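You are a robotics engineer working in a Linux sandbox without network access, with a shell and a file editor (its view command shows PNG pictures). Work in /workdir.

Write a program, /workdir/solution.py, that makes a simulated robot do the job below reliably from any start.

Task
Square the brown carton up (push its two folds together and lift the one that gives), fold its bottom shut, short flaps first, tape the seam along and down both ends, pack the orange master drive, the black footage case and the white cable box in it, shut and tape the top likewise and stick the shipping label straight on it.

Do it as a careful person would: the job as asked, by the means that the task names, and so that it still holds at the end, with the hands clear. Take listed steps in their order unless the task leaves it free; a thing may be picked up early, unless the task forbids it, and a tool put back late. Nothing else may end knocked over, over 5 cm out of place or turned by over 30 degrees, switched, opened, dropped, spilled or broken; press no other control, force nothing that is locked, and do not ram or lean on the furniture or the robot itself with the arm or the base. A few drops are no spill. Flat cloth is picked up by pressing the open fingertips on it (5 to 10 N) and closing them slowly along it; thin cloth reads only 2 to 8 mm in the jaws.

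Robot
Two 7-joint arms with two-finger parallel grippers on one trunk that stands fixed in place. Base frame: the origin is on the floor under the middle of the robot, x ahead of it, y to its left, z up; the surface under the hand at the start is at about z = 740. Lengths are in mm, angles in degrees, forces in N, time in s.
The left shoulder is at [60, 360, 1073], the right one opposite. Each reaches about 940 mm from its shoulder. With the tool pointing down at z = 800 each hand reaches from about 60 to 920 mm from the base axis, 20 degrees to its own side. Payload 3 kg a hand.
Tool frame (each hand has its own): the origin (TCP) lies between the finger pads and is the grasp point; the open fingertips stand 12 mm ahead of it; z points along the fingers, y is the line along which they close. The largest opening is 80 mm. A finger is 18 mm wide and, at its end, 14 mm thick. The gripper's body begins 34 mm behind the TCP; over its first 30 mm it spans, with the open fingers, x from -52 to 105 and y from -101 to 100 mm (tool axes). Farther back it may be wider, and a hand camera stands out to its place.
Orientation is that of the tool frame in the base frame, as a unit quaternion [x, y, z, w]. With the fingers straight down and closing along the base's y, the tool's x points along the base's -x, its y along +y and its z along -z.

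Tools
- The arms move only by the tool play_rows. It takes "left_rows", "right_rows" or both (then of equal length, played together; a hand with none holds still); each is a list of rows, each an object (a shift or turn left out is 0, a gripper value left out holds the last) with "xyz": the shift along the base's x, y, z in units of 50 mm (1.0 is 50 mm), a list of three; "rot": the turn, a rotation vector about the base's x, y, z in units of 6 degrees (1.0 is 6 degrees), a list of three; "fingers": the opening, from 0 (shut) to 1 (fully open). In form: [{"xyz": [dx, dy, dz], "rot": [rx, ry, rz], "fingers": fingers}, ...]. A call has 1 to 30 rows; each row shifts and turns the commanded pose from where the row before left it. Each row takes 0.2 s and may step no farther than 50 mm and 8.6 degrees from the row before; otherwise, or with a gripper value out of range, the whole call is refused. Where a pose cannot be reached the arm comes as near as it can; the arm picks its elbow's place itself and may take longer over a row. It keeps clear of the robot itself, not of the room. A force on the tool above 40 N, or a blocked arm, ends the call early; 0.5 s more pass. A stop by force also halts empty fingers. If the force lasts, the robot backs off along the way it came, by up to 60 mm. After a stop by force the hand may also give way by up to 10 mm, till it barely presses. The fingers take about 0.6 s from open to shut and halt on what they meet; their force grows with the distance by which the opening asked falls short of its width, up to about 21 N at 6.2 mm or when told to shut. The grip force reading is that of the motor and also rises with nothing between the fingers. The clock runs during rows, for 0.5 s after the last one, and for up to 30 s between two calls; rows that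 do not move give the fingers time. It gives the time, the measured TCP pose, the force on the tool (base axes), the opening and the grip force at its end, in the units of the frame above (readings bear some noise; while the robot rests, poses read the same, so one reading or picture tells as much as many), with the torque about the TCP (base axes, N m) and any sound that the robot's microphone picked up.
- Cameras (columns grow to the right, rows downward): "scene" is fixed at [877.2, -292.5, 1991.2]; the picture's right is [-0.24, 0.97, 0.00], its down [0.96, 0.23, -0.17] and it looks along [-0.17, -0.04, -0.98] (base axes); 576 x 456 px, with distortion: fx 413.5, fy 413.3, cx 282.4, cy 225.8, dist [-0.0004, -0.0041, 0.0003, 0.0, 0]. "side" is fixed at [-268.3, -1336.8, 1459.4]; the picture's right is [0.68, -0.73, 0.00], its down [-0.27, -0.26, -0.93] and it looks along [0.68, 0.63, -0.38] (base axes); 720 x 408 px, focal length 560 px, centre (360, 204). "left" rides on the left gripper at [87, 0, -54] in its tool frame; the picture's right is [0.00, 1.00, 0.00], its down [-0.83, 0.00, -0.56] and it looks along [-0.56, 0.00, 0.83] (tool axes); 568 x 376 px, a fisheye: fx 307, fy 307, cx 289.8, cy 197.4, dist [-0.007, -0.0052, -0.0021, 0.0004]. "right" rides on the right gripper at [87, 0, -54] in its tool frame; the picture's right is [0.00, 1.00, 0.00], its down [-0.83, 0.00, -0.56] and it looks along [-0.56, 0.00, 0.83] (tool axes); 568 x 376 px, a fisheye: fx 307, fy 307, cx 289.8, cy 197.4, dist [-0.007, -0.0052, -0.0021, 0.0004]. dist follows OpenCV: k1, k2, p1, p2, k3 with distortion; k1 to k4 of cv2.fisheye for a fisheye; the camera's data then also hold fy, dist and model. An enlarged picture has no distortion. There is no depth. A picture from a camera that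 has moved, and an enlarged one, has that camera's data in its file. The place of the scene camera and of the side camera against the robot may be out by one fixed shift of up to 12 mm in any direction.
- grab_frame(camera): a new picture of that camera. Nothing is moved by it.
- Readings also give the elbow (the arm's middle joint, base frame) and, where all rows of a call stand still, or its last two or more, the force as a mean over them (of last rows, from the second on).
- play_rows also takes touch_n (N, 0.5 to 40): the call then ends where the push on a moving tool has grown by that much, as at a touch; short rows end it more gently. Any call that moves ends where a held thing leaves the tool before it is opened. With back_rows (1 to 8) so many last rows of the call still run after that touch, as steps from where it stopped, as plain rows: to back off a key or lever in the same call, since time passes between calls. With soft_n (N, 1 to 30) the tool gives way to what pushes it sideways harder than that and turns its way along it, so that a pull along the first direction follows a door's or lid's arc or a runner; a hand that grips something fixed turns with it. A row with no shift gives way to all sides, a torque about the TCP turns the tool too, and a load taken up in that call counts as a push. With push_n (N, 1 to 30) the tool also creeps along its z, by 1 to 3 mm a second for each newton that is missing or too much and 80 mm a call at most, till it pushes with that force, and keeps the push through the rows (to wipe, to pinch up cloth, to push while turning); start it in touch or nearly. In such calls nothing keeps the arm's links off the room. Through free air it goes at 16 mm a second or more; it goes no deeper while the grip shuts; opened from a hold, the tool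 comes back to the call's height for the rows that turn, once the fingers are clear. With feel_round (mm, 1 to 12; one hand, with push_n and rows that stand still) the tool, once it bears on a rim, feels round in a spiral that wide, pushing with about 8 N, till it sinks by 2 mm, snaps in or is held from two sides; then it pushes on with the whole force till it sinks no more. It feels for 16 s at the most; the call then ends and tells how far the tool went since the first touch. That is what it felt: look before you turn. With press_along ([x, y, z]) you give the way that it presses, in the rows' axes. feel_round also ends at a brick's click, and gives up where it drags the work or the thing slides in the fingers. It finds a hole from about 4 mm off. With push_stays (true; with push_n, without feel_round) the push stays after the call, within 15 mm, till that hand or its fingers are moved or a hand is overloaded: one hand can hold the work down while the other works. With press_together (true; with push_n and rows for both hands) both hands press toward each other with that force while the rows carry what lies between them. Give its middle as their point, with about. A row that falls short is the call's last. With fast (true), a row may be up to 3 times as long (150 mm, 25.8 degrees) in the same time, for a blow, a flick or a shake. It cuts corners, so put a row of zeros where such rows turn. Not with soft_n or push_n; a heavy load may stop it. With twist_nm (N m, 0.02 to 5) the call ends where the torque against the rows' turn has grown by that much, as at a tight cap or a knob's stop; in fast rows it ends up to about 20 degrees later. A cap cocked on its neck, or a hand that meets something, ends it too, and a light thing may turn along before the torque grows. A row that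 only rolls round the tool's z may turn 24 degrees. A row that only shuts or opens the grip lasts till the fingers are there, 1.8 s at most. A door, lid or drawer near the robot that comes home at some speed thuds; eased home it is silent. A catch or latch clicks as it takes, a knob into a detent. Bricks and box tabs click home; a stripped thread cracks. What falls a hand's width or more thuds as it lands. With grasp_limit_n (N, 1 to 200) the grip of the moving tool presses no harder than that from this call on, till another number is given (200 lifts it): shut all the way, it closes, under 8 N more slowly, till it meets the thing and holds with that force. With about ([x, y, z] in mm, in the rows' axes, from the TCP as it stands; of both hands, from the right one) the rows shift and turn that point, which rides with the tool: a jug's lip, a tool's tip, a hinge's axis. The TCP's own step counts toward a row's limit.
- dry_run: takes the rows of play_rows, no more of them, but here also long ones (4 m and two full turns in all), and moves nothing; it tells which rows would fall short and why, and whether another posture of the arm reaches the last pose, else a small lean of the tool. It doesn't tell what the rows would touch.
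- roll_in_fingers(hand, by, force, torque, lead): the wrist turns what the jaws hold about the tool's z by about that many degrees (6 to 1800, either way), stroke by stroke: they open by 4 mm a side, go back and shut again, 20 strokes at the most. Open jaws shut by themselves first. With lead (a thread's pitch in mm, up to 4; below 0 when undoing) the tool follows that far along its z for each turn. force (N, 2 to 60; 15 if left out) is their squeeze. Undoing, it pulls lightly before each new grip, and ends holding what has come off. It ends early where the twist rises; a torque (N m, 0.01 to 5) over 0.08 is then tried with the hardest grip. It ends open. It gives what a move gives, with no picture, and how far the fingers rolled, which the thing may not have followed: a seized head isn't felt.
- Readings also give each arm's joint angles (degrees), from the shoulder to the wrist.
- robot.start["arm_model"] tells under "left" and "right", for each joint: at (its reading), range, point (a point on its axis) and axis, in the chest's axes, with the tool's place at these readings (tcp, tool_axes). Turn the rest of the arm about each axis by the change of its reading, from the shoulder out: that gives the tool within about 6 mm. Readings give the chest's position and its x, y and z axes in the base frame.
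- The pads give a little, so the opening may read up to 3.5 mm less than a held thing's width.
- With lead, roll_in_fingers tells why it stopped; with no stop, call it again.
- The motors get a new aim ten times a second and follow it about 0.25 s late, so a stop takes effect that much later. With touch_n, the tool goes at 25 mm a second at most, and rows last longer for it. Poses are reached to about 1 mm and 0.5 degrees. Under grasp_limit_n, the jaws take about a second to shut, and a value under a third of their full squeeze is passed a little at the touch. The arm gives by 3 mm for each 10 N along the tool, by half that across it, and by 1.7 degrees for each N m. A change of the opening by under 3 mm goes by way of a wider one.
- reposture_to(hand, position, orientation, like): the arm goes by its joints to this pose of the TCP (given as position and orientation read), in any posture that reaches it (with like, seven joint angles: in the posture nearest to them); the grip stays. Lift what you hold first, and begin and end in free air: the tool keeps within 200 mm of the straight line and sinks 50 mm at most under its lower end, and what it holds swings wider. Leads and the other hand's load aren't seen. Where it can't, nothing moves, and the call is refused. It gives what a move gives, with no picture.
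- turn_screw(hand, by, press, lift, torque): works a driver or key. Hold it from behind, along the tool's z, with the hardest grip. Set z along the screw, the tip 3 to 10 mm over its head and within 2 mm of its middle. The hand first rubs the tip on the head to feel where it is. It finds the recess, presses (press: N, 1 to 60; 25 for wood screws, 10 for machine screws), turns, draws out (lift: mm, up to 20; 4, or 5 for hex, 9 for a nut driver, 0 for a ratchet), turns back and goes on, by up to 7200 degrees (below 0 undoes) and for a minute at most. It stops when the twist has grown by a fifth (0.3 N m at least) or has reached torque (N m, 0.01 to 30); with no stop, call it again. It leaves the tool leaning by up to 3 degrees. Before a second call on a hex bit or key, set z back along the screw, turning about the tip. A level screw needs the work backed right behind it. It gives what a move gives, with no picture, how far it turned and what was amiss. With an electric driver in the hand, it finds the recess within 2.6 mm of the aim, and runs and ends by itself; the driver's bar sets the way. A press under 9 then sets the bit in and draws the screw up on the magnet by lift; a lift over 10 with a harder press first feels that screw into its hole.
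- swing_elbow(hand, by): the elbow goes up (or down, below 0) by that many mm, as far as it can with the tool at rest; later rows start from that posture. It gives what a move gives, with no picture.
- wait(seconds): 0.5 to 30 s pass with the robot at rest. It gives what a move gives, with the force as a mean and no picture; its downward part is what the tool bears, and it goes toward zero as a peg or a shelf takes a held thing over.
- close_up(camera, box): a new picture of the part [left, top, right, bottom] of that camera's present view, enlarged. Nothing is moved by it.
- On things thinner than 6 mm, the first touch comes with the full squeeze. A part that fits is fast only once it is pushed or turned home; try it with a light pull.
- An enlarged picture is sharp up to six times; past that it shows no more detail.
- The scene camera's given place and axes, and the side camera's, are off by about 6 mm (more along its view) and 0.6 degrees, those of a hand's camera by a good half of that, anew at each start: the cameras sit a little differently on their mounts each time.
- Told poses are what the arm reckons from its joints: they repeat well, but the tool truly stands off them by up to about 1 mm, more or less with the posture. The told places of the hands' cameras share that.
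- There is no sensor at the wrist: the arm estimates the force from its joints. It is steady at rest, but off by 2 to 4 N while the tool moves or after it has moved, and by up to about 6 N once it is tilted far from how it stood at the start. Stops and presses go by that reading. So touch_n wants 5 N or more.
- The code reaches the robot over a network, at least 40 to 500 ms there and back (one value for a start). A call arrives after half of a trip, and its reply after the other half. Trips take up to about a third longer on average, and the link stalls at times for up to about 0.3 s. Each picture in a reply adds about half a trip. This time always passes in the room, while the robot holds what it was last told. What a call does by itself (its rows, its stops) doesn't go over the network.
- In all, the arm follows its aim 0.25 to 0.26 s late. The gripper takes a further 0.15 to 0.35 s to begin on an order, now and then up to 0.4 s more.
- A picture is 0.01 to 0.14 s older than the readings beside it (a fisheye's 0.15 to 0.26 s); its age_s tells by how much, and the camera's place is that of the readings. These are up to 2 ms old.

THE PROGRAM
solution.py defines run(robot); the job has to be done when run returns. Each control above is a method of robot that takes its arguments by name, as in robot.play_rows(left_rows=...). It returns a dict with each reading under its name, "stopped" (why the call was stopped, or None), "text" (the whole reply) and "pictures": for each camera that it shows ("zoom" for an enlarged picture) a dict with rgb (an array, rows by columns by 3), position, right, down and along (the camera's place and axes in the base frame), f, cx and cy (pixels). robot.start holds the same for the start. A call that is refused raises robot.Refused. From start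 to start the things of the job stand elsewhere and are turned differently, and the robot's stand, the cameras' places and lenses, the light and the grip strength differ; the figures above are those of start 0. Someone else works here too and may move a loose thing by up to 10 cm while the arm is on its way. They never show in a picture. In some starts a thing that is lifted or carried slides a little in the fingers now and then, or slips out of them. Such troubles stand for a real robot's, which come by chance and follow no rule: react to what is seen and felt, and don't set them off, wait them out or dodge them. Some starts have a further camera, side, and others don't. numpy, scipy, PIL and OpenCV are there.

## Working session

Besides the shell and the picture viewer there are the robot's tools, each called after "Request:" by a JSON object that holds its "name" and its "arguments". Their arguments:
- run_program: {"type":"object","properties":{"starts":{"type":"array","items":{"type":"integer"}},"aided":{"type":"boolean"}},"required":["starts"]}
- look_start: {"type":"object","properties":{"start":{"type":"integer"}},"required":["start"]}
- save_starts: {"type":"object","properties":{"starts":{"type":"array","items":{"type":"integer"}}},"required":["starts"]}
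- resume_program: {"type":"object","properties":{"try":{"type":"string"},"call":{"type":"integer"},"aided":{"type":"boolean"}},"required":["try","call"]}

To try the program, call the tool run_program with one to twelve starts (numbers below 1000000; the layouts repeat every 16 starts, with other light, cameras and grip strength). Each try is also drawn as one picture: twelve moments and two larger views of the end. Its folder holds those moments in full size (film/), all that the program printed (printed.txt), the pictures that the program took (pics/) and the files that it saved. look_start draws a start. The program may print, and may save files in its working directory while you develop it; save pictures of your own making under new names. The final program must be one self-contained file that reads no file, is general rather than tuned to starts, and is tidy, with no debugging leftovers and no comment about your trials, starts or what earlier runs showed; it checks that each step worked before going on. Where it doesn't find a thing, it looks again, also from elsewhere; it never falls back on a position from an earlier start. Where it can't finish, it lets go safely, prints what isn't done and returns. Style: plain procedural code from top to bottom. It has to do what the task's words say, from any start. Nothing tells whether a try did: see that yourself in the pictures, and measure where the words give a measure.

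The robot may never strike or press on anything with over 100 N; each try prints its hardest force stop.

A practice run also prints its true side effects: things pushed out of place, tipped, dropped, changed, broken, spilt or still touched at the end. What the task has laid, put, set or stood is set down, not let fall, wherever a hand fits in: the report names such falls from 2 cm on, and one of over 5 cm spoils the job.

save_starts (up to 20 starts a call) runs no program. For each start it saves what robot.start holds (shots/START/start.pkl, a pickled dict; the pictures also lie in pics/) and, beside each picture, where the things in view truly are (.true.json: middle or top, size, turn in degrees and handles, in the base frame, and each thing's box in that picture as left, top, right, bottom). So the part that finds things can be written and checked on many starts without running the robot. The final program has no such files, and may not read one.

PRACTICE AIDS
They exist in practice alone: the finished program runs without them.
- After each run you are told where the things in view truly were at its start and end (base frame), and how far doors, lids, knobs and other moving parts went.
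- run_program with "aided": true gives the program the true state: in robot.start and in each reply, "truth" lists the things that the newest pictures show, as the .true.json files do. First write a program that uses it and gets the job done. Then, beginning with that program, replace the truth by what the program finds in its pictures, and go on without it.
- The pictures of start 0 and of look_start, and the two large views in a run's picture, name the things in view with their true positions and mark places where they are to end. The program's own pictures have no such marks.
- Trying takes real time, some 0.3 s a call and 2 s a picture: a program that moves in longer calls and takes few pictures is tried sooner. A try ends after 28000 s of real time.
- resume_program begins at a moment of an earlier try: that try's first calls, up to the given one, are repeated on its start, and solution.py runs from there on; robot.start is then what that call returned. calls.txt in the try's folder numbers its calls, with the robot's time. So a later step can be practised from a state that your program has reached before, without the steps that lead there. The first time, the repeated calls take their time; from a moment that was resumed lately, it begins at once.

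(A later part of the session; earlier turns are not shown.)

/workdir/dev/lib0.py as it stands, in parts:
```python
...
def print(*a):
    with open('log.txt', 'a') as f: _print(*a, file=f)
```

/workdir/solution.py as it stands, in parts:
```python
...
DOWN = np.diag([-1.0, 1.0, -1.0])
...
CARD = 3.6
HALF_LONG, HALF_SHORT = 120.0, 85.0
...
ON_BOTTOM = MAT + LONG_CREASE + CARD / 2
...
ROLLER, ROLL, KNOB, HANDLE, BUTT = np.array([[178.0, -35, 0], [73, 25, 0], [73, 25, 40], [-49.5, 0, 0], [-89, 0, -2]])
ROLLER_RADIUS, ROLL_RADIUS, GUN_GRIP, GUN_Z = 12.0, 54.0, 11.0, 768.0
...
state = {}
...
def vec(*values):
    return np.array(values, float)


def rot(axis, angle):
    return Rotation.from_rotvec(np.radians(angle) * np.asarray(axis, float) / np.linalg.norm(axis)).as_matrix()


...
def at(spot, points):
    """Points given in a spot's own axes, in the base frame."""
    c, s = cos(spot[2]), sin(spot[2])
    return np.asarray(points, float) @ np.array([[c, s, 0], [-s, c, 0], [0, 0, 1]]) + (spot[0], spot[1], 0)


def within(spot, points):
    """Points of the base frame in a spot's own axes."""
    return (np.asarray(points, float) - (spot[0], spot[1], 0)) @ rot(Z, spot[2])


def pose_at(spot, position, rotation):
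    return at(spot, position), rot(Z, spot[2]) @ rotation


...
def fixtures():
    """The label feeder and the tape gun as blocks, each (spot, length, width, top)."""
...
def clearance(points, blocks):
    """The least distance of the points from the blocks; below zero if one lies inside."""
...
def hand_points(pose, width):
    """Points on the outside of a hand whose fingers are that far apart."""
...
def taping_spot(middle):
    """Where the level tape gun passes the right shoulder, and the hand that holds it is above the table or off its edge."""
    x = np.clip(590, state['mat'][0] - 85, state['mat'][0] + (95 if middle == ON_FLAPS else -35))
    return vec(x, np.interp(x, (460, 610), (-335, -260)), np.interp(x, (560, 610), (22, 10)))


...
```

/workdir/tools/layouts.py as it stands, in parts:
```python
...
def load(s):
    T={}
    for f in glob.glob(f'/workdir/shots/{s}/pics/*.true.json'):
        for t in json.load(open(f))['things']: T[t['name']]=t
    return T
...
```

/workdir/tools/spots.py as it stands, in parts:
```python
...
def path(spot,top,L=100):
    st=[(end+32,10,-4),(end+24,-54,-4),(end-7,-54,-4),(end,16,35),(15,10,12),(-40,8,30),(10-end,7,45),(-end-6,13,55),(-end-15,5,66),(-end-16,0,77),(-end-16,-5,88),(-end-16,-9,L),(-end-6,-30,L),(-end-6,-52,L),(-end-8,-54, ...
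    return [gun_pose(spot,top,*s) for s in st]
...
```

```bash
cd /workdir && cat src/b_motion.py src/d_find.py; cat tools/mock.py | head -80
```

```text
# ---------------------------------------------------------------- moving

def call(control, **arguments):
    reply = getattr(state['robot'], control)(**arguments)
    if control not in ('grab_frame', 'close_up'):
        state.update(reply=reply, views={})
    state['heard'] += str(reply.get('heard', ''))
    dbg_reply(control, reply)  #D
    return reply


def require(condition, trouble):
    if not condition:
        raise Unfinished(trouble)


def measured(hand):
    reply = state['reply']
    return vec(*reply[hand + '_position']), Rotation.from_quat(reply[hand + '_orientation']).as_matrix()


def force(hand):
    return vec(*state['reply'][hand + '_wrist_force'])


def opening(hand):
    return state['reply'][hand + '_opening']


def posture(hand):
    return state['reply'][hand + '_joint angles']


def moved(pose, offset):
    return pose[0] + offset, pose[1]


def by_tips(position, rotation):
    """The pose that has the fingertips at the position."""
    return position - 12 * rotation[:, 2], rotation


def raised(poses, height):
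    return {hand: moved(pose, height * Z) for hand, pose in poses.items()}


def leg(start, end):
    """The shift and the rotation vector from pose to pose."""
    return end[0] - start[0], Rotation.from_matrix(end[1] @ start[1].T).as_rotvec(degrees=True)


def stride(starts, ends, step, turn):
    """How many such steps and turns it takes the hands from these poses to those."""
    legs = [leg(starts[hand], ends[hand]) for hand in ends]
    return max(1, int(np.ceil(np.max(np.linalg.norm(legs, axis=-1) / (step, turn)))))


def part_way(start, end, part):
    offset, angle = leg(start, end)
    return start[0] + part * offset, Rotation.from_rotvec(part * angle, degrees=True).as_matrix() @ start[1]


def rows_for(hand, track, grip):
    width = {} if grip is None else {'fingers': (grip[hand] if isinstance(grip, dict) else grip) / 80}
    legs = [leg(start[hand], end[hand]) for start, end in zip([state['aim'], *track], track)]
    return [{'xyz': (offset / 50).tolist(), 'rot': (angle / 6).tolist(), **width} for offset, angle in legs]


def move(*ways, step=40, turn=8, grip=None, may_stop=False, **options):
    """Takes the hands through the ways, each a pose for every moving hand. Tells whether they got to the end.

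    A row that an arm misses by only a little is passed over.
    """
    track = []
    for starts, ends in zip([state['aim'], *ways], ways):
        parts = np.linspace(0, 1, stride(starts, ends, step, turn) + 1)[1:]
        track += [{hand: part_way(starts[hand], ends[hand], part) for hand in ends} for part in parts]
    while track:
        rows = {hand + '_rows': rows_for(hand, track[:30], grip) for hand in ways[0]}
        reply = call('play_rows', **rows, **options)
        short = next((key for key in reply if 'out of reach' in key), None)
        if reply['stopped'] or short:
            state['aim'].update({hand: measured(hand) for hand in (SIDE if reply['stopped'] else ways[0])})
            done = 0 if reply['stopped'] else int(re.search(r'\d+', reply[short])[0])
            if done and stride(state['aim'], track[done - 1], 7, 3) == 1:
                return done == len(track) or move(*track[done:], step=49, grip=grip, may_stop=may_stop, **options)
            require(may_stop, reply['stopped'] or short)
            return False
        state['aim'].update(track[:30][-1])
        track = track[30:]
    return True


def go(hand, *poses, **options):
    return move(*({hand: pose} for pose in poses), **options)


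def shift(hand, offset, **options):
    return go(hand, moved(state['aim'][hand], offset), **options)


def fingers(width, *hands, **options):
    return move({hand: state['aim'][hand] for hand in hands}, grip=width, **options)


def touch(hand, offset, step=1.0, push=6):
    """Creeps by the offset at most. Tells whether the hand met something."""
    return not shift(hand, offset, step=step, touch_n=push, may_stop=True)


def reposture(hand, pose, like):
    """Takes the hand to the pose by its joints. If the arm finds no way there, it changes its posture short of the pose."""
    for part, rise in ((1, 0), (0.8, 40), (0.5, 120)):
        stage = part_way(state['aim'][hand], pose, part)[0] + rise * Z, pose[1]
        try:
            reply = call('reposture_to', hand=hand, position=stage[0].tolist(), like=list(like),
                         orientation=Rotation.from_matrix(stage[1]).as_quat().tolist())
        except state['robot'].Refused:
            dbg(f"   [{D['n']}] NO WAY {hand} {part} {fm(stage[0])}")  #D
            continue
        state['aim'][hand] = measured(hand) if reply['stopped'] else stage
        require(not reply['stopped'], reply['stopped'])
        return part == 1 or go(hand, pose)
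    raise Unfinished(f'the {hand} arm found no way')


def bearing(hand, position):
    return np.degrees(np.arctan2(position[1] - SHOULDER[hand][1], position[0] - SHOULDER[hand][0]))


def wrist_turn(hand, pose):
    """How far the last joint is from the middle of its range, with the downward hand at the pose and the elbow up."""
    yaw = np.degrees(np.arctan2(-pose[1][0, 1], pose[1][1, 1]))
    return wrap(SIDE[hand] * (yaw - bearing(hand, pose[0])) + 45)


def swing_to(hand, pose):
    """Takes the downward hand to the pose by its joints, so that the elbow ends up high."""
    reposture(hand, pose, (-SIDE[hand] * bearing(hand, pose[0]), 15, 0, 100, 0, 60, wrist_turn(hand, pose) - 45))


def gate(*hands):
    """High poses beside the work, on the way to and from the parking places."""
    return {hand: (vec(440, SIDE[hand] * 540, 1120), rot(Z, SIDE[hand] * 25) @ DOWN) for hand in hands}


def parking(hand):
    """The pose and posture between steps: out of sight, or high above the work if the hand's camera gives the overview."""
    if hand == state['overview']:
        return (vec(470, -110, 1430), rot(Y, 8) @ DOWN), (28, 11, 0, 47, 5, 130, 32)
    return (vec(150, SIDE[hand] * 740, 1120), rot(Z, SIDE[hand] * 75) @ DOWN), (-74, -30, 0, 140, 0, 70, 0)


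def is_parked(hand):
    return np.linalg.norm(state['aim'][hand][0] - parking(hand)[0][0]) < 10


def park():
    hands = [hand for hand in SIDE if not is_parked(hand)]
    for hand, pose in gate(*hands).items():
        if posture(hand)[6] < -120:
            swing_to(hand, pose)
    if hands:
        move(gate(*hands), {hand: parking(hand)[0] for hand in hands}, step=49, may_stop=True)
    for hand in hands:
        reposture(hand, *parking(hand))


def grasp(hand, name, width, release):
    """Shuts the fingers on a thing of that width, and notes where it lies and how wide to open them again."""
    fingers(0, hand, grasp_limit_n=200)
    note('grasp', hand[0])  #D
    state['held'][hand] = dict(pose=state['aim'][hand], posture=posture(hand), width=width, release=release)
    require(abs(opening(hand) - width + 1) < 5, f'the {name} is not in the hand')


def holds(hand):
    return hand in state['held'] and abs(opening(hand) - state['held'][hand]['width']) < 8


def carries(hand):
    """Whether the hand has lifted a thing and still has it."""
    return holds(hand) and np.linalg.norm(state['aim'][hand][0] - state['held'][hand]['pose'][0]) > 5


def put_back(hand):
    """Sets what the hand holds down where it was taken from."""
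    held = state['held'][hand]
    pose = held['pose']
    reposture(hand, moved(pose, 280 * Z), held['posture'])
    require(holds(hand), f'the {hand} hand has lost its load')
    go(hand, moved(pose, 60 * Z), step=30)
    if go(hand, moved(pose, 14 * Z), step=10, may_stop=True):
        touch(hand, -14 * Z, step=1.5)
    require(holds(hand), f'the {hand} hand has lost its load')
    fingers(held['release'], hand, may_stop=True)
    del state['held'][hand]
    go(hand, moved(state['aim'][hand], pose[1] @ (14, 0, -5)), moved(pose, 200 * Z), step=25, may_stop=True)


def let_go():
    """Backs both hands off the work, puts back what they hold and parks them."""
    state['held'] = {hand: state['held'][hand] for hand in SIDE if carries(hand)}
    for hand in ('right', 'left'):
        if hand not in state['held']:
            fingers(min(opening(hand) + 30, 80), hand, may_stop=True)
        position, rotation = state['aim'][hand]
        clear = position - 15 * rotation[:, 2] + 5 * Z
        rise = max((1180 if hand in state['held'] else 1060) - clear[2], 30)
        go(hand, (clear, rotation), (clear + rise * Z, rotation), step=15, may_stop=True)
    for hand in list(state['held']):
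        put_back(hand)
    park()


# ---------------------------------------------------------------- finding things

def camera_view(camera, picture):
    calibrated = camera == state['overview'] and (camera == 'scene' or is_parked(camera))
    return dict(as_view(picture, state['correction'] * calibrated), camera=camera, picture=picture)


def look(camera=None):
    """The camera's picture, or else the overview, of things as they have been since the last move."""
    camera = camera or state['overview']
    if camera not in state['views']:
        state['views'][camera] = camera_view(camera, call('grab_frame', camera=camera)['pictures'][camera])
    return state['views'][camera]


def look_closer(view, point, radius):
    """An enlarged picture, from the view's camera, of what lies within the radius of the point."""
    size = vec(*view['rgb'].shape[1::-1])
    half = size / 2 * min(1, 2 * view['f'] * radius / np.linalg.norm(point - view['position']) / size.min())
    middle = np.clip(project(view, point), half, size - half)
    reply = call('close_up', camera=view['camera'], box=[int(v) for v in (*(middle - half), *(middle + half))])
    return camera_view(view['camera'], reply['pictures']['zoom'])


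def looks(name, place):
    """Pictures in which to seek a thing until it is found: the overview, then a hand's from both sides of the place."""
    park()
    yield look()
    hand = 'left' if place[1] > -100 else 'right'
    for side in (-90, 90):
        dbg('   LOOK AGAIN', name)  #D
        above = vec(min(place[0], 600), place[1] + side, 1130), rot(Y, 20) @ DOWN
        move(gate(hand), {hand: above}, step=49, grip=80, may_stop=True)
        yield look(hand)
    raise Unfinished(f'the {name} is not to be seen')


def remember(name, spot, parts):
    """Keeps the scene camera's picture of a thing that has been found."""
    park()
    state['seen'][name] = look('scene'), at(spot, np.vstack(parts))


def doubt(name, place):
    """Raises, unless the search after an earlier doubt has found the thing at the same place."""
    earlier, state['doubted'][name] = state['doubted'].get(name, 0), place[:2]
    require(np.linalg.norm(place[:2] - earlier) < 4, f'the {name} is not where it was found')


def check_unmoved(name):
    """Raises if mat has come bare where the thing was last seen."""
    before, corners = state['seen'][name]
    old, new = tone(before, 'green'), tone(look('scene'), 'green')
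    mat = np.percentile(old[region(before, at(state['mat'], block(*MAT_SIZE, MAT)))], 75)
    bared = region(before, corners) & (old < mat - 0.4) & (new > mat - 0.12)
    for spot, length, width, top in item_blocks():
        bared &= ~region(before, at(spot, block(length + 30, width + 30, TABLE, top + 10)))
    dbg_bared(cv2.erode(bared.astype(np.uint8), np.ones((2, 2))).sum())  #D
    if cv2.erode(bared.astype(np.uint8), np.ones((2, 2))).sum() > 25:
        doubt(name, corners.mean(0))


def find_mat():
    place = vec(600, -200, MAT)
    for view in looks('packing mat', place):
        spot, contrast = find_patches(view, 'green', [(0, 0, *MAT_SIZE)], place, 400, range(-12, 13, 2), grain=8)
        if contrast > 0.06:
            state['mat'] = fit_outline(view, 'green', lambda: [rim_points((0, 0, 0), *MAT_SIZE)], spot, (8, 4))[0]
            return


def calibrate():
    """Shows the overview's camera a hand's fingertips in several places, and corrects the camera's pose."""
    hand, middle = ('right', state['mat'][1]) if state['overview'] == 'scene' else ('left', -130)
    view, s, sightings = look(), SIDE[hand], []
    halfway, level = (rot(X, -s * lean) @ rot(Z, 90 * s) @ DOWN for lean in (40, 80))
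    move(gate(hand), {hand: (vec(450, 450 * s, 1120), halfway)}, step=49, grip=0)
    for x, y, z in ((500, 120, 1050), (680, 120, 900), (680, -120, 1050), (500, -120, 880), (590, 0, 860), (590, 0, 1080)):
        go(hand, (vec(x, middle + s * y, z), level), step=49, may_stop=True)
        position, rotation = measured(hand)
        picture = look_closer(view, position, 80)['picture']
        pixel = find_fingers(as_view(picture), position, rotation)
        if pixel is not None:
            sightings.append((picture, position + rotation @ FINGER_FACE, pixel))
    require(len(sightings) >= 4, 'the camera does not show the fingers')
    state['correction'] = camera_correction(sightings)
    dbg('correction', len(sightings), fm(state['correction'], 2))  #D


def find_label():
    place = at(state['mat'], (90, 310, LABEL_Z))
    for view in looks('label', place):
        spot, contrast = find_patches(view, 'bright', [(0, 0, *LABEL_SIZE)], place, 130, range(-40, 41, 5))
        if contrast > 0.35:
            view = look_closer(view, at(spot, LABEL_Z * Z), 100)
            state['label'] = fit_outline(view, 'bright', lambda: [block(*LABEL_SIZE, LABEL_Z)], spot, (4, 1.5))[0]
            state['prints']['label'] = print_on(view, state['label'], LABEL_Z, 31)
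            return park()


def gun_shape():
    hub = [ROLL + (37 * cos(angle), 37 * sin(angle), GUN_Z + 24) for angle in range(0, 360, 20)]
    return [HANDLE + block(131, 24, GUN_Z - 13, GUN_Z + 9), np.array(hub)]


def gun_parts(stance=READY):
    """The handle, the roll, and the roller with the tape that runs to it, as far as the side plate lets them show."""
    def drum(centre, radius):
        return [centre + (radius * cos(angle), radius * sin(angle), z) for angle in range(0, 360, 20) for z in (-24, 24)]

    handle, reel = HANDLE + block(131, 24, -14, 11), drum(ROLL, ROLL_RADIUS)
    if stance == UPSIDE_DOWN:
        return np.minimum(handle, (-2, np.inf, np.inf)), np.maximum(reel, (0, 37, -np.inf))
    return handle, reel, drum(ROLLER, ROLLER_RADIUS) + drum(ROLL + (38, 37, 0), 1)


def gun_axes(stance):
    return rot(Y, -stance[1]) @ rot(X, stance[0])


def gun_points(stance, points):
    """Where points of the gun are, in its spot's axes, as it lies that way."""
    return np.asarray(points) @ gun_axes(stance).T + (MAT - np.min(np.vstack(gun_parts()) @ gun_axes(stance)[2])) * Z


def fit_gun(view, handle, stances):
    """Fits the gun's outline in each stance, from where its handle shows. Gives the best contrast, spot and stance."""
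    def merit(fit):
        contrast, spot, stance = fit
        line = at(spot, gun_points(stance, HANDLE + np.outer(range(-60, 45, 4), X)))
        redness = sample(view, 'crimson', line)
        unlikely = stance == UPSIDE_DOWN or (stance in PROPPED and clearance(line, [carton_block(state['carton'])]) > 40)
< truncated lines 349-366 >
...tate['mat'], (0, -280, GUN_Z))
    for view in looks('tape gun', place):
        handle, contrast = find_patches(view, 'crimson', [(0, 0, 121, 27)], place, 560 if dropped else 330,
                                        allowed=lambda points: on_table(points) | on_table(points + 180 * X))
        dbg_low('handle', contrast, 0.45)  #D
        if contrast > 0.25:
            view = look_closer(view, at(handle, GUN_Z * Z), 240 if dropped else 200)
            contrast, spot, stance = fit_gun(view, handle, STANCES if dropped else [READY])
            if contrast > 0.17:
                if stance == READY:
                    spot = fit_outline(view, 'red', gun_shape, spot, (3, 1.5))[0]
                state['gun'] = vec(*spot[:2], wrap(spot[2]))
                remember('tape gun', spot, gun_shape())
                return stance


def on_table(points):
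    return np.abs(within(state['mat'], points)[..., 0] - 100) < MAT_SIZE[0] / 2 + 110


def ground(spot):
    """Height of what an item lies on: the mat, the table, or the edge between them."""
    inside = np.min(np.divide(MAT_SIZE, 2) - np.abs(within(state['mat'], (*spot[:2], 0))[:2]))
    return np.interp(inside, (-45, 15), (TABLE, MAT))


def item_top(name, spot):
    return ground(spot) + ITEMS[name]['size'][2]


def search_item(name, view, place, reach):
    """Rough spot and contrast of an item. A white sticker parts it into two patches, unless it has fallen on its face."""
    def allowed(points):
        free = on_table(points) & (np.abs(within(state['label'], points)[..., :2] - (26, 0)).max(-1) > 70)
        if patches is ends:
            free &= sample(view, 'white', points) > np.percentile(tone(view, 'white'), 99) - 0.9
        if 'carton' in state['seen']:
            hidden = region(view, state['seen']['carton'][1])
            free &= ~map_coordinates(hidden, project(view, points).T[::-1], order=0).T
        return free

    item = ITEMS[name]
    (length, width, height), sticker = item['size'], item['sticker']
    whole, ends = [(0, 0, length, width)], [(s * (length + sticker) / 4, 0, (length - sticker) / 2, width) for s in (-1, 1)]
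    for patches in [whole] if not sticker else [ends, whole] if name in state['lifted'] else [ends]:
        spot, contrast = find_patches(view, item['tone'], patches, place + (height - 4) * Z, reach, allowed=allowed)
        if contrast > 0.28:
            break
    return spot, contrast


def fit_item(name, view, spot):
    item, base, top = ITEMS[name], ground(spot), item_top(name, spot)
    length, width, _ = item['size']
    if item['sticker']:
        parts = [np.vstack([block(length, width, base + 4, top - 4), block(length - 8, width - 8, base, top)])]
    else:
        parts = [block(length, width, base, top), block(length, width, top)]
    return fit_outline(view, item['tone'], lambda: parts, spot, (5, 2.5, 1), creases=not item['sticker'])[0]


def find_items():
    """Finds the items that are still to be packed: where they last lay, or else anywhere on the left."""
    place = at(state['mat'], (0, 330, MAT))
    for name, last in state['items'].items():
        for view in looks(name, place):
            spot, contrast = (None, 0) if last is None else search_item(name, view, at(last, MAT * Z), 25)
            if contrast < 0.3:
                spot, contrast = max((spot, 1.3 * contrast), search_item(name, view, place, 480), key=lambda match: match[1])
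            if contrast > 0.26 and on_table(at(spot, MAT * Z) + 10 * X):
                view = look_closer(view, at(spot, (MAT + 12) * Z), 100)
                spot = state['items'][name] = fit_item(name, view, spot)
                state['prints'][name] = print_on(view, spot, item_top(name, spot), 20)
                dbg_item(name, spot, contrast)  #D
                break
    park()


def flat_shape():
    return [block(*FLAT_SIZE, MAT + 1, MAT + 12)]


def lying_shape(skew):
    """The opened carton on a long wall, its short walls that far off their usual lean; the spot is the lower wall's."""
    floor = block(2 * HALF_LONG + CARD, FLAT_SIZE[1], MAT + 1)
    return [np.vstack([floor, floor + vec(cos(LYING_ANGLE + skew), 0, sin(LYING_ANGLE + skew)) * 2 * HALF_SHORT + 5 * Z])]


def flap_point(side, half, crease, angle, radius, gap):
    """A point off the outer face of a flap that is folded in by the angle, and that face's normal."""
    normal = vec(0, side * cos(angle), sin(angle))
    return vec(0, side * (half - radius * sin(angle)), crease + radius * cos(angle)) + normal * (CARD + gap), normal


def standing_shape(middle, short=0, long=0):
    """The carton with its walls' middle at that height and its upper flaps folded in by these angles."""
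    def flap(side, half, crease, angle, width):
        return np.array([flap_point(side, half + CARD / 2, middle + crease, angle, radius, -gap * CARD)[0] + x * width / 2 * X
                         for radius in (0, FLAP) for gap in (0.5, 1.5) for x in (-1, 1)])

    parts = [block(2 * (HALF_LONG + CARD) - 1, 2 * (HALF_SHORT + CARD) - 1, MAT + 1, middle + SHORT_CREASE + 1)]
    parts += [flap(s, HALF_SHORT, LONG_CREASE, long, 2 * HALF_LONG - 5) for s in (-1, 1)]
    parts += [flap(s, HALF_LONG, SHORT_CREASE, short, 2 * HALF_SHORT - 7)[:, [1, 0, 2]] for s in (-1, 1)]
    if short == long:
        parts = [np.vstack(parts)]
    return lambda skew: [part + np.outer(part[:, 1] * sin(skew), X) for part in parts]


def upended_shape(skew):
    """The carton on a short wall, its open top toward the robot."""
    return [block(2 * LONG_CREASE + FLAP, 2 * (HALF_SHORT + CARD), MAT + 1, 2 * ON_SHORT_WALL - MAT) - FLAP / 2 * X
            + np.outer(np.repeat((-1, 1), 4), HALF_LONG * sin(skew) * Y)]


def find_flat_carton():
    """Finds the flat carton; its x runs from the upper short wall to the upper long one, as the slots between the flaps tell."""
    place = at(state['mat'], (MAT + 10) * Z)
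    for view in looks('flat carton', place):
        spot, contrast = find_patches(view, 'warm', [(0, 0, *FLAT_SIZE)], place, 300, range(-90, 90, 3), grain=6)
        if contrast > 0.2:
            view = look_closer(view, at(spot, MAT * Z), 270)
            spot = fit_outline(view, 'warm', flat_shape, spot, (8, 4, 2))[0]
            u, v = np.meshgrid(HALF_LONG - HALF_SHORT + np.arange(-12, 13), np.r_[-125:-60:3, 62:125:3])
            profiles = [sample(view, 'dark', at(spot, np.dstack([s * u, v, np.full_like(u, MAT + 11)]))).mean(0) for s in (-1, 1)]
            turned = np.argmax([profile.max() - np.median(profile) for profile in profiles])
            state['carton'] = vec(*spot[:2], wrap(spot[2] + 90 + 180 * turned) - 90)
            dbg('flat', state['carton'])  #D
            return remember('carton', spot, flat_shape())


def find_carton(*shapes):
    """Finds the carton near where it was left. Tells whether it is more like the first of the shapes than like the others."""
    place, offsets = at(state['carton'], ON_FLAPS * Z), range(-100, 101, 25)
    guesses = [(*state['carton'] + (x, y, yaw), 0) for x in offsets for y in offsets for yaw in (0, -12, 12, -24, 24)]
    for view in looks('carton', place):
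        view = look_closer(view, place, 260)
        fits = [fit_outline(view, 'warm', shape, guesses, (12, 5, 1.5)) for shape in shapes]
        best = np.argmax([contrast for _, contrast in fits])
        fit, contrast = fits[best]
        dbg_carton(view, shapes[best], fit, [contrast for _, contrast in fits])  #D
        if contrast > 0.14:
            state.update(carton=fit[:3], skew=fit[3])
            remember('carton', fit, shapes[best](fit[3]))
            return best == 0


def tape_contrast(view, places, along):
    """How much warmer, or brighter with glare, the seam shows at each of these places than the card on both sides."""
    patch = np.array([u * along + v * Y for u in range(-4, 5, 2) for v in range(-6, 7, 2)])
    patches = at(lengthwise(), [[place + y * Y + patch for y in (-46, 0, 46)] for place in places])
    tones = [np.median(sample(view, kind, patches), axis=-1) for kind in ('warm', 'bright')]
    return np.max([np.min(values[:, 1:2] - values[:, ::2], axis=1) for values in tones], axis=0)


def seam_places(top):
    return [vec(x, 11, top) for x in range(-110, 111, 5)]


# ---------------------------------------------------------------- room to work

def fixtures():
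    """The label feeder and the tape gun as blocks, each (spot, length, width, top)."""
    def part(spot, offset, *size):
        return (vec(*at(spot, offset)[:2], spot[2]), *size)

    label, gun = state['label'], state['gun']
    return [(label, *LABEL_SIZE, LABEL_Z), part(label, 26 * X, 120, 120, LABEL_Z),
            part(gun, HANDLE, 140, 24, GUN_Z + 13), part(gun, ROLLER + (-25, 12, 0), 75, 50, GUN_Z + 24),
            *(part(gun, ROLL, 108 * cos(angle), 108 * sin(angle), GUN_Z + 24) for angle in (15, 35, 55, 75))]


def item_blocks(without=None):
    return [(spot, *ITEMS[name]['size'][:2], MAT + ITEMS[name]['size'][2])
            for name, spot in state['items'].items() if name != without]


def obstacles(without=None):
    return fixtures() + item_blocks(without)


def clearance(points, blocks):
    """The least distance of the points from the blocks; below zero if one lies inside."""
    least = np.inf
    for spot, length, width, top in blocks:
        outside = np.abs(within(spot, points)) - (length / 2, width / 2, top)
        least = min(least, np.min(np.linalg.norm(np.maximum(outside, 0), axis=-1) + np.minimum(outside.max(-1), 0)))
    return least


def hand_points(pose, width):
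    """Points on the outside of a hand whose fingers are that far apart."""
    points = [(x, s * (width / 2 + y), z) for x in (-10, 10) for s in (-1, 1) for y, z in ((0, 12), (14, 12), (25, -25))]
    points += [(s * x, y, z) for s in (-1, 1) for y in range(-100, 101, 20) for x, z in ((20, -34), (30, -108))]
    points += [(x, y, z) for y in (-15, 15) for x, z in ((-52, -40), (60, -60), (99, -46), (112, -62))]
    points += [(r * cos(angle), r * sin(angle), z) for r, z in ((55, -150), (110, -190)) for angle in range(0, 360, 30)]
    return pose[0] + np.array(points) @ pose[1].T


def rim_points(spot, length, width):
    """Points round the foot of a rectangle."""
    along = np.linspace(-0.5, 0.5, 17)
    return at(spot, [(u * length, v * width, MAT) for u in along for v in along if max(abs(u), abs(v)) == 0.5])

"""runs the steps on a kinematic stand-in: finds python errors and reach problems"""
import sys,os,pickle; sys.path.insert(0,'/workdir/tools')
import kin, layouts
os.makedirs('/tmp/mock',exist_ok=True); os.chdir('/tmp/mock')
exec(open('/workdir/solution.py').read())
class Robot:
    class Refused(Exception): pass
    def __init__(s):
        s.q={h:kin.A[h]['at'].copy() for h in SIDE}; s.c={h:kin.fk(h,s.q[h]) for h in SIDE}; s.o=dict.fromkeys(SIDE,80); s.t=0; s.start=s.reply(); s.said=set()
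    def reply(s):
        r={'stopped':None,'time':round(s.t)}
        for h in SIDE: r.update({h+'_position':s.c[h][0],h+'_orientation':Rotation.from_matrix(s.c[h][1]).as_quat(),h+'_wrist_force':[0,0,0],h+'_wrist_torque':[0,0,0],h+'_opening':s.o[h],h+'_joint angles':s.q[h]})
        return r
    def bad(s,h,what):
        f=sys._getframe()
        while f.f_code.co_name in('bad','play_rows','reposture_to','call','move','go','shift','touch','reposture','roller','fingers'): f=f.f_back
        k=(h,D['step'])
        if k not in s.said: s.said.add(k); print(f"   {D['step']} {f.f_code.co_name}:{f.f_lineno} {h} {what} at {fm(s.c[h][0])} q {fm(s.q[h])}")
    def play_rows(s,**k):
        for h in SIDE:
            for row in k.get(h+'_rows',[]):
                p,R=s.c[h]; assert np.linalg.norm(row['xyz'])<=1.0001 and np.linalg.norm(row['rot'])*6<=8.6
                s.c[h]=(p+np.array(row['xyz'])*50,Rotation.from_rotvec(np.array(row['rot'])*6,degrees=True).as_matrix()@R)
                if 'fingers' in row: s.o[h]=row['fingers']*80; assert 0<=row['fingers']<=1
                s.q[h],ok=kin.ik(h,*s.c[h],s.q[h],centre=0.15,it=8)
                if not ok: s.q[h],ok=kin.ik(h,*s.c[h],s.q[h],it=30)
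                if not ok: s.bad(h,'unreachable')
                if 'gun' in state and D['step'] not in(6,7,8) and s.c[h][0][2]<1000 and not(D['step'] in(4,10) and h=='right' and s.c[h][1][2,2]<-.9) and not(D['step']==11 and h=='left'):
                    for what,B in(('feeder',fixtures()[:2]),('gun',fixtures()[2:]*('right' not in state['held'])),('items',item_blocks()*(D['step']>1))):
                        c=clearance(hand_points(s.c[h],s.o[h]),B)
                        if c<8:
                            f=sys._getframe()
                            while f.f_code.co_name in('play_rows','call','move','go','shift','touch','roller','fingers'): f=f.f_back
                            k2=f"{D['step']} {f.f_code.co_name}:{f.f_lineno} {h[0]} {what}"; CL[k2]=min(CL.get(k2,99),round(c))
        s.t+=0.7+0.2*len(k.get('left_rows') or k['right_rows']); return s.reply()
    def reposture_to(s,hand,position,orientation,like):
        s.c[hand]=(np.array(position),Rotation.from_quat(orientation).as_matrix()); s.q[hand],ok=kin.ik(hand,*s.c[hand],like,it=100); s.t+=2
        if not ok: s.bad(hand,'no posture')
        return s.reply()
    def swing_elbow(s,**k): return s.reply()
    def grab_frame(s,camera):
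        p,R=s.c.get(camera,(vec(880,-290,1940),DOWN))
        return {'pictures':{camera:dict(rgb=NOISE,position=p+R@(87,0,-54),right=R@Y,down=R@(-.83,0,-.56),along=R@(-.56,0,.83),f=307,cx=284,cy=188)}}
    def close_up(s,camera,box): return {'pictures':{'zoom':s.grab_frame(camera)['pictures'][camera]}}
NOISE=np.random.randint(0,255,(376,568,3),np.uint8)
def require(c,t): pass
def nothing(*a,**k): pass
dbg_label=check_item=check_unmoved=dbg_inside=dbg_fit=nothing
def find_gun(): park(); return READY
find_label=find_items=find_flat_carton=find_gun
def dbg(*a):
    if a[0] in('drag','spot') or 'CRASH' in a[0] or VERBOSE: print('  ',*a)
def dbg_step(n,name): D['step']=n; return n in STEPSET or n==0
_drag=drag_flat_carton
def drag_flat_carton(route): _drag(route); state['carton']=route[-1]; print('   flat drag')
def find_carton(*shapes): park(); state['skew']=0; return True
def look_round():
    state['overview']='scene'
    T=layouts.load(L); sp=lambda n,a:vec(*T[n]['centre'][:2],T[n]['yaw']+a); park()
    state['mat']=m=sp('green packing mat',90); state['label']=sp('shipping label',90)
    state['gun']=vec(*at(m,(-24,-371,0))[:2],11); c=sp('brown carton',0); state['carton']=vec(*at(c,(85,0,0))[:2],c[2])
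    for n in ITEMS: state['items'][n]=sp(n,90); state['prints'][n]=state['prints']['label']=NOISE[:49,:49,0].astype(np.float32)
    print(L,'work',work_spot(),'pack',packing_spot(),round(np.linalg.norm(packing_spot()[:2]-SHOULDER['left'])))
STEPS[0]=('look',look_round)
VERBOSE='-v' in sys.argv
STEPSET=eval(sys.argv[2]) if len(sys.argv)>2 else range(99)
for L in eval(sys.argv[1]):
    CL={}; r=Robot(); run(r); CL and print('   close',CL)
print('sim time',round(r.t))
```

```bash
cd /workdir && cat src/g_pack.py; grep -n "def gun_parts" -A22 src/c_vision.py
```

```text
# ---------------------------------------------------------------- packing

def holding(spot, top):
    """The left hand's pose on an item whose top is at that height. Its lean keeps the wrist above the carton's flaps."""
    return pose_at(spot, (10, 0, top - 1), rot(Y, 6) @ DOWN)


def item_grasp(name, spot, blocks):
    """The room that the better of the two grasps across an item's width leaves the hand, and that grasp."""
    _, width, height = ITEMS[name]['size']
    poses = [holding((*spot[:2], yaw), ground(spot) + height)
             for yaw in wrap(spot[2] + 60, 180) - 60 + np.array([0, 180, -180]) if -165 < yaw < 65]
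    return max(((min(clearance(hand_points(pose, width + 18), blocks), 15), pose) for pose in poses), key=lambda way: way[0])


def check_item(name):
    """Raises unless the left hand's camera shows the item at its spot."""
    spot = state['items'][name]
    match = likeness(name, look('left'), spot, item_top(name, spot), 10)
    dbg(f'   hand sees {match:.2f}')  #D
    if match < 0.56:
        doubt(name, spot)


def hover(name, pose, width):
    """Takes the left hand to just above the pose, and checks that the item is still there."""
    move(gate('left'), step=49, grip=width)
    swing_to('left', moved(pose, 260 * Z))
    go('left', moved(pose, 65 * Z), moved(pose, 60 * Z))
    check_item(name)


def overhead(pose):
    """The upright hand above the pose, high enough to carry an item over the flaps."""
    return vec(*pose[0][:2], CARRY_Z), pose[1] @ rot(Y, -4)


def carry_item(name, start, *way):
    """Picks an item up, takes it along the way and sets it down by feel at the way's end."""
    _, width, height = ITEMS[name]['size']
    hover(name, start, width + 18)
    go('left', start, step=5, touch_n=14)
    grasp('left', name, width, width + 12)
    state['lifted'].add(name)
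    go('left', overhead(start), way[0], step=30, turn=6)
    note('over', 'l', q=True)  #D
    call('swing_elbow', hand='left', by=150)
    note('swung', 'l', q=True)  #D
    check_unmoved('carton')
    go('left', *way[1:-1], moved(way[-1], 14 * Z), step=9)
    note('low', 'l', q=True)  #D
    touch('left', (TABLE + height - 3 - measured('left')[0][2]) * Z)
    note('down', 'l')  #D
    fingers(width + 12, 'left')
    del state['held']['left']
    shift('left', 30 * Z, step=8)
    go('left', *way[-2::-1], step=15)


def drag_item(name, end, blocks):
    """Presses on an item with the shut fingers and slides it to the end spot."""
    start, height = state['items'][name], ITEMS[name]['size'][2]

    def press(spot, yaw, lean):
        return by_tips(at(spot, (ground(spot) + height + 9 * abs(sin(lean))) * Z), rot(Z, yaw) @ rot(Y, lean) @ DOWN)

    def room(angles):
        return min(15, *(clearance(hand_points(press(spot, *angles), 0), blocks) for spot in np.linspace(start, end, 3)))

    yaw, lean = max(((yaw, lean) for lean in (0, -12, 20, 35) for yaw in (0, -30, 30, -60, -90, 60, -120, -150)), key=room)
    dbg('drag', name, start, end, yaw, lean)  #D
    first = press(start, yaw, lean)
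    hover(name, first, 0)
    go('left', moved(first, 7 * Z), step=12)
    go('left', moved(first, -3.5 * Z), step=1)
    go('left', *(moved(press(spot, yaw, lean), -3.5 * Z) for spot in np.linspace(start, end, 5)), step=8)
    note('dragged', 'l')  #D
    shift('left', 200 * Z)


def move_item_aside(name, keep_off, standing=()):
    """Takes an item to the nearest place that is off the blocks and leaves room to grasp it; drags it if it is hemmed in."""
    start, (length, width, _) = state['items'][name], ITEMS[name]['size']
    blocks = obstacles(name) + list(standing)
    free, pose = item_grasp(name, start, blocks)

    def release(end):
        return moved(pose, vec(*(end - start)[:2], ground(end) - ground(start)))

    def room(end):
        rim = rim_points(end, length, width)
        if not on_table(rim - 15 * X).all() or np.linalg.norm(end[:2] - SHOULDER['left']) > 720:
            return -999
        at_end = min(item_grasp(name, end, blocks + keep_off)[0], clearance(rim, blocks + keep_off) - 5, 18)
        if free > 4:
            return min(at_end, clearance(hand_points(release(end), width + 18), blocks))
        on_the_way = min(clearance(rim_points(spot, length, width), blocks) for spot in np.linspace(start, end, 5)[1:])
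        return at_end + 3 * min(item_grasp(name, end, blocks)[0] - 10, on_the_way, 5) - 20 * max(ground(end) - ground(start), 0)

    end = max((start + (distance * cos(angle), distance * sin(angle), 0)
               for distance in range(25, 400 if free > 4 else 180, 20) for angle in range(0, 360, 20)), key=room)
    dbg('spot', name, start, end, round(free), round(room(end)))  #D
    require(room(end) > -30, f'there is no room for the {name}')
    if free > 4:
        carry_item(name, pose, overhead(release(end)), release(end))
    else:
        drag_item(name, end, blocks)
    state['items'][name] = end


def items_on(blocks):
    return [name for name, spot in state['items'].items() if clearance(rim_points(spot, *ITEMS[name]['size'][:2]), blocks) < 3]


def carton_block(spot):
    return spot, 2 * (HALF_LONG + CARD), 2 * (HALF_SHORT + CARD), ON_BOTTOM + LONG_CREASE + FLAP


def packing_spot():
    """The spot on the mat, nearest to the work spot, where the left hand reaches the carton's floor."""
    def merit(spot):
        room = clearance(rim_points(*carton_block(spot)[:3]), fixtures())
        stretch = max(np.linalg.norm(spot[:2] - SHOULDER['left']) - 735, 0)
        return min(room, 40) - 3 * stretch - np.linalg.norm(spot - work_spot()) / 20

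    return max((vec(*at(state['mat'], (x, y, 0))[:2], 32) for x in range(-75, 70, 5) for y in range(-30, 120, 5)), key=merit)


def stack_base():
    return MAT + CARD + sum(item['size'][2] for name, item in ITEMS.items() if name not in state['items'])


def way_in(name):
    """The left hand's poses from above the carton down to the item's place on the stack."""
    spot = lengthwise()
    release = holding((*at(spot, -12 * Y)[:2], spot[2] - 90), stack_base() + ITEMS[name]['size'][2])
    entry = overhead(moved(release, rot(Z, spot[2]) @ (0, -5, 0)))
    return entry, moved(entry, -130 * Z), release


def is_packed(name):
    """Looks into the carton: the orange item shows by its colour, the others as more grey and less orange than before."""
    go('left', way_in(name)[0], step=49, may_stop=True)
    floor = [(x, y, MAT + 30) for x in range(-118, 119, 2) for y in range(-84, 85, 2)]
    colours = sample(look('left'), 'saturated', at(state['carton'], floor))
    colours -= np.median(colours)
    orange, grey = 4 * np.sum(colours > 0.33), 4 * np.sum(colours < -0.17)
    dbg('   inside', orange, grey - orange - state['greyness'])  #D
    packed = orange > 1200 if ITEMS[name]['tone'] == 'warm' else grey - orange > state['greyness'] + 2000
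    if packed:
        state['greyness'] = grey - orange
        del state['items'][name]
    return packed


def pack_item(name):
    """Stacks an item in the middle of the carton, where the short flaps swing clear of it."""
    target = packing_spot()
    if 'carry' in state['begun']:
        find_carton(standing_shape(ON_BOTTOM))
        move(gate('left'), {'left': moved(way_in(name)[0], 60 * Z)}, step=49, may_stop=True)
        if is_packed(name):
            return
    for _ in range(7):
        find_carton(standing_shape(ON_BOTTOM))
        find_label()
        find_items()
        spot = lengthwise()
        arrived = near(spot, target, 10, 8)
        route = [carton_block(step) for step in np.linspace(spot, target, 1 if arrived else 4)]
        free, pose = item_grasp(name, state['items'][name], obstacles(name) + route[-1:])
        in_the_way = ([] if arrived else items_on(route)) + ([] if free > 4 else [name])
        if in_the_way:
            move_item_aside(in_the_way[0], route, route[:1])
        elif not arrived:
            slide_carton(ON_BOTTOM, target)
        else:
            state['begun'].add('carry')
            carry_item(name, pose, *way_in(name))
            return require(is_packed(name), f'the {name} does not show in the carton')
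    raise Unfinished(f'there is no room to grasp the {name}')
```

```bash
cd /workdir && cat > /tmp/shv.py <<'E'
import sys; sys.path.insert(0,'/workdir/tools')
import layouts
exec(open('/workdir/solution.py').read())
for L in range(16):
    T=layouts.load(L); sp=lambda n,a:vec(*T[n]['centre'][:2],T[n]['yaw']+a)
    state['mat']=m=sp('green packing mat',90); state['label']=sp('shipping label',90)
    g=T['red tape gun']
    state['gun']=vec(*at(m,(-24,-371,0))[:2],11)
    s=taping_spot(ON_BOTTOM)
    out=[]
    for lean in (65,55,45):
        cs=[]
        for gap in (35,30,10,-3.5):
            rotation = rot(X, lean) @ rot(Z, -90) @ DOWN
            position = 33*Z - (HALF_SHORT + CARD + gap) * Y - rotation @ (9, 0, 12)
            pose=pose_at(s, ON_BOTTOM*Z+position, rotation)
            cs.append(round(clearance(hand_points(pose,80), fixtures()[2:]+[(vec(*at(state['gun'],KNOB)[:2],0),24,24,GUN_Z+50)])))
        out.append(cs)
    print(L, m, g['centre'], g['yaw'], np.round(within(m,g['centre'])), 'tape',np.round(s), out)
print(g)
E
python3 /tmp/shv.py; ls runs/087_start195 runs/087_start195/film; grep -n "SHIFTED red" runs/08[27]_*/log.txt | grep -v "by [0-9],-[0-9],0" | cut -c1-150 | head -30
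```

```text
runs/087_start195:
calls.txt
film
film.png
fit004.jpg
fit020.jpg
fit021.jpg
fit022.jpg
fit023.jpg
fit024.jpg
fit025.jpg
fit026.jpg
fit039.jpg
fit040.jpg
fit041.jpg
fit042.jpg
fit043.jpg
fit044.jpg
fit056.jpg
fit057.jpg
fit058.jpg
fit059.jpg
fit060.jpg
fit061.jpg
fit084.jpg
fit085.jpg
fit101.jpg
fit102.jpg
fit120.jpg
fit131.jpg
fit148.jpg
fit149.jpg
fit150.jpg
fit196.jpg
fit212.jpg
fit234.jpg
fit235.jpg
fit236.jpg
fit237.jpg
fit238.jpg
fit239.jpg
fit250.jpg
fit251.jpg
fit252.jpg
fit253.jpg
fit254.jpg
fit274.jpg
fit275.jpg
fit276.jpg
fit277.jpg
fit297.jpg
fit298.jpg
fit299.jpg
fit319.jpg
fit330.jpg
fit348.jpg
fit359.jpg
fit376.jpg
fit377.jpg
fit378.jpg
fit424.jpg
fit445.jpg
fit461.jpg
fit462.jpg
fit473.jpg
fit501.jpg
log.txt
pics
printed.txt
solution.py
state0.pkl
state1.pkl
state10.pkl
state11.pkl
state2.pkl
state3.pkl
state4.pkl
state5.pkl
state6.pkl
state7.pkl
state8.pkl
state9.pkl

runs/087_start195/film:
00_0s.png
01_67s.png
02_150s.png
03_287s.png
04_466s.png
05_544s.png
06_682s.png
07_769s.png
08_877s.png
09_982s.png
10_1035s.png
11_1094s.png
runs/082_start181/log.txt:37:   [124-125] SHIFTED red tape gun by 7,2,0 to 561,-564,773 yaw 9.0 tilt 0
runs/082_start181/log.txt:130:   [352-353] SHIFTED red tape gun by 6,2,0 to 565,-563,773 yaw 10.0 tilt 0
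runs/082_start183/log.txt:35:   [124-125] SHIFTED red tape gun by 7,1,0 to 561,-665,773 yaw 10.0 tilt 0
runs/082_start183/log.txt:149:   [390-391] SHIFTED red tape gun by 6,1,0 to 565,-666,773 yaw 11.0 tilt 0
runs/082_start184/log.txt:40:   [141-142] SHIFTED red tape gun by 6,1,0 to 610,-515,773 yaw 9.0 tilt 0
runs/082_start184/log.txt:134:   [369-370] SHIFTED red tape gun by 5,1,0 to 615,-516,773 yaw 11.0 tilt 0
runs/082_start185/log.txt:185:   [491-493] SHIFTED red tape gun by -11,-18,0 to 546,-686,773 yaw 15.0 tilt 0
runs/082_start187/log.txt:43:   [126-144] SHIFTED red tape gun by 0,-13,0 to 553,-663,773 yaw 16.0 tilt 0
runs/082_start188/log.txt:35:   [124-125] SHIFTED red tape gun by 6,2,0 to 559,-613,773 yaw 10.0 tilt 0
runs/082_start188/log.txt:135:   [367-368] SHIFTED red tape gun by 5,1,-1 to 565,-614,773 yaw 11.0 tilt 0
runs/082_start189/log.txt:47:   [163-164] SHIFTED red tape gun by -1,-4,0 to 503,-620,773 yaw 11.0 tilt 0
runs/082_start190/log.txt:35:   [124-125] SHIFTED red tape gun by 4,1,0 to 545,-612,773 yaw 9.0 tilt 0
runs/082_start190/log.txt:143:   [368-369] SHIFTED red tape gun by 5,0,0 to 550,-613,773 yaw 9.0 tilt 0
runs/082_start190/log.txt:158:   [393-394] SHIFTED red tape gun by -44,-16,-223 to 502,-556,793 yaw -150.0 tilt 90
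runs/082_start190/log.txt:171:   [415-416] SHIFTED red tape gun by -14,-4,-13 to 528,-619,793 yaw -29.0 tilt 41
runs/082_start190/log.txt:172:   [416-417] SHIFTED red tape gun by -5,-7,-20 to 523,-626,773 yaw -35.0 tilt 0
runs/082_start191/log.txt:128:   [354-355] SHIFTED red tape gun by -17,-10,0 to 586,-578,773 yaw 6.0 tilt 0
runs/082_start192/log.txt:39:   [125-126] SHIFTED red tape gun by 3,2,0 to 649,-546,773 yaw 10.0 tilt 0
runs/087_start195/log.txt:189:   [450-451] SHIFTED red tape gun by -6,17,3 to 553,-507,776 yaw 13.0 tilt 8
runs/087_start195/log.txt:190:   [451-452] SHIFTED red tape gun by -3,7,0 to 550,-500,776 yaw 13.0 tilt 8
runs/087_start195/log.txt:195:   [452-453] SHIFTED red tape gun by 1,-5,-3 to 551,-505,773 yaw 13.0 tilt 0
runs/087_start206/log.txt:36:   [124-125] SHIFTED red tape gun by 6,1,0 to 547,-612,773 yaw 9.0 tilt 0
runs/087_start206/log.txt:155:   [368-369] SHIFTED red tape gun by 7,1,0 to 552,-612,773 yaw 9.0 tilt 0
runs/087_start207/log.txt:35:   [124-125] SHIFTED red tape gun by 4,0,0 to 608,-566,773 yaw 11.0 tilt 0
runs/087_start210/log.txt:36:   [124-125] SHIFTED red tape gun by 9,2,0 to 613,-614,773 yaw 9.0 tilt 0
runs/087_start210/log.txt:38:   [126-127] SHIFTED red tape gun by -10,-13,0 to 603,-627,773 yaw 14.0 tilt 0
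runs/087_start210/log.txt:45:   [147-148] SHIFTED red tape gun by 8,2,0 to 611,-625,773 yaw 13.0 tilt 0
runs/087_start210/log.txt:79:   [171-184] SHIFTED red tape gun by 49,21,-298 to 634,-478,793 yaw -158.0 tilt 90
runs/087_start210/log.txt:83:   [192-193] SHIFTED red tape gun by -13,-4,-13 to 593,-621,793 yaw -27.0 tilt 41
runs/087_start210/log.txt:84:   [193-194] SHIFTED red tape gun by -5,-8,-20 to 588,-629,773 yaw -33.0 tilt 0Traceback (most recent call last):
  File "/tmp/shv.py", line 7, in <module>
    g=T['red tape gun']
      ~^^^^^^^^^^^^^^^^
KeyError: 'red tape gun'
```

```bash
cd /workdir && cat > /tmp/shv.py <<'E'
import sys,glob,pickle,re
exec(open('/workdir/solution.py').read())
seen={}
for d in sorted(glob.glob('/workdir/runs/08[27]_start*')):
    seen[int(re.search(r'start(\d+)',d)[1])%16]=d
for L in sorted(seen):
    S=pickle.load(open(seen[L]+'/state11.pkl','rb'))
    if isinstance(S,tuple): S=S[0]
    state.update(S); m=state['mat']
    s=taping_spot(ON_BOTTOM)
    out=[]
    for lean in (65,55,45):
        cs=[]
        for gap in (35,30,10,-3.5):
            rotation = rot(X, lean) @ rot(Z, -90) @ DOWN
            position = 33*Z - (HALF_SHORT + CARD + gap) * Y - rotation @ (9, 0, 12)
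            pose=pose_at(s, ON_BOTTOM*Z+position, rotation)
            cs.append(round(clearance(hand_points(pose,80), fixtures()[2:]+[(vec(*at(state['gun'],KNOB)[:2],0),24,24,GUN_Z+50)])))
        out.append(cs)
    print(L, np.round(m), np.round(state['gun']), np.round(within(m,(*state['gun'][:2],0))), 'tape',np.round(s), out, 'knob',np.round(within(s,at(state['gun'],KNOB))))
print(np.round(rotation,2))
E
python3 /tmp/shv.py
```

```text
0 [ 636. -202.   -0.] [ 613. -577.   12.] [ -23. -375.    0.] tape [ 590. -270.   15.] [[24, 23, 15, 15], [33, 37, 52, 42], [40, 44, 59, 71]] knob [  18. -281.   40.]
1 [ 496. -271.   -0.] [ 467. -643.   11.] [ -29. -372.    0.] tape [ 461. -334.   22.] [[15, 15, 15, 15], [32, 36, 54, 48], [40, 43, 58, 69]] knob [ -33. -278.   40.]
2 [ 595. -270.    0.] [ 574. -644.   12.] [ -21. -374.    0.] tape [ 560. -285.   22.] [[15, 11, 3, 4], [44, 43, 42, 42], [80, 80, 77, 77]] knob [ -45. -326.   40.]
3 [ 545. -170.    0.] [ 524. -549.   12.] [ -22. -379.    0.] tape [ 510. -310.   22.] [[4, 4, 4, 7], [6, 8, 18, 18], [7, 9, 22, 31]] knob [  -0. -214.   40.]
4 [ 694. -219.   -0.] [ 669. -595.   12.] [ -24. -375.    0.] tape [ 609. -260.   10.] [[27, 24, 5, 6], [50, 48, 42, 43], [77, 81, 81, 81]] knob [  72. -313.   40.]
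5 [ 545. -220.   -0.] [ 528. -588.   12.] [ -17. -368.    0.] tape [ 510. -310.   22.] [[5, 8, 23, 21], [18, 18, 29, 40], [31, 31, 37, 46]] knob [ -11. -252.   40.]
6 [ 636. -219.   -1.] [ 603. -590.   12.] [ -27. -372.    0.] tape [ 590. -270.   15.] [[20, 17, 15, 15], [43, 48, 41, 34], [49, 53, 69, 71]] knob [   5. -292.   40.]
7 [ 544. -320.    0.] [ 529. -692.   12.] [ -16. -372.    0.] tape [ 509. -310.   22.] [[3, 3, 8, 17], [42, 42, 43, 48], [78, 78, 80, 84]] knob [ -49. -349.   40.]
8 [ 595. -171.   -0.] [ 579. -543.   12.] [ -16. -372.    0.] tape [ 560. -285.   22.] [[4, 4, 12, 24], [18, 18, 19, 26], [17, 21, 32, 36]] knob [  -3. -234.   40.]
9 [ 545. -320.    0.] [ 514. -716.   16.] [ -31. -396.    0.] tape [ 510. -310.   22.] [[4, 8, 27, 29], [43, 43, 51, 59], [82, 83, 89, 94]] knob [ -73. -360.   40.]
10 [ 587. -156.   -0.] [ 555. -527.   12.] [ -30. -372.    0.] tape [ 552. -289.   22.] [[-1, 4, 4, 4], [-4, 0, 18, 18], [5, 5, 17, 30]] knob [ -10. -211.   40.]
11 [ 543. -306.   -0.] [ 522. -687.   12.] [ -18. -381.    0.] tape [ 508. -311.   22.] [[3, 3, 3, 15], [42, 42, 42, 45], [80, 80, 80, 82]] knob [ -51. -342.   40.]
12 [ 540. -267.    1.] [ 517. -638.   12.] [ -28. -370.    0.] tape [ 505. -312.   22.] [[15, 15, 15, 12], [47, 52, 46, 42], [52, 56, 73, 75]] knob [ -34. -295.   40.]
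13 [ 496. -271.   -0.] [ 466. -643.   11.] [ -29. -371.    0.] tape [ 461. -334.   22.] [[15, 15, 15, 15], [32, 36, 54, 48], [40, 43, 58, 69]] knob [ -34. -277.   40.]
14 [ 537. -268.   -1.] [ 514. -637.   10.] [ -18. -369.    0.] tape [ 502. -314.   22.] [[15, 15, 15, 14], [46, 50, 47, 42], [51, 55, 72, 75]] knob [ -34. -294.   40.]
15 [ 594. -220.    0.] [ 572. -596.   12.] [ -22. -377.    0.] tape [ 559. -285.   22.] [[15, 16, 16, 15], [34, 38, 52, 43], [41, 44, 60, 72]] knob [ -28. -281.   40.]
[[-0.    1.    0.  ]
 [ 0.71  0.    0.71]
 [ 0.71  0.   -0.71]]
```

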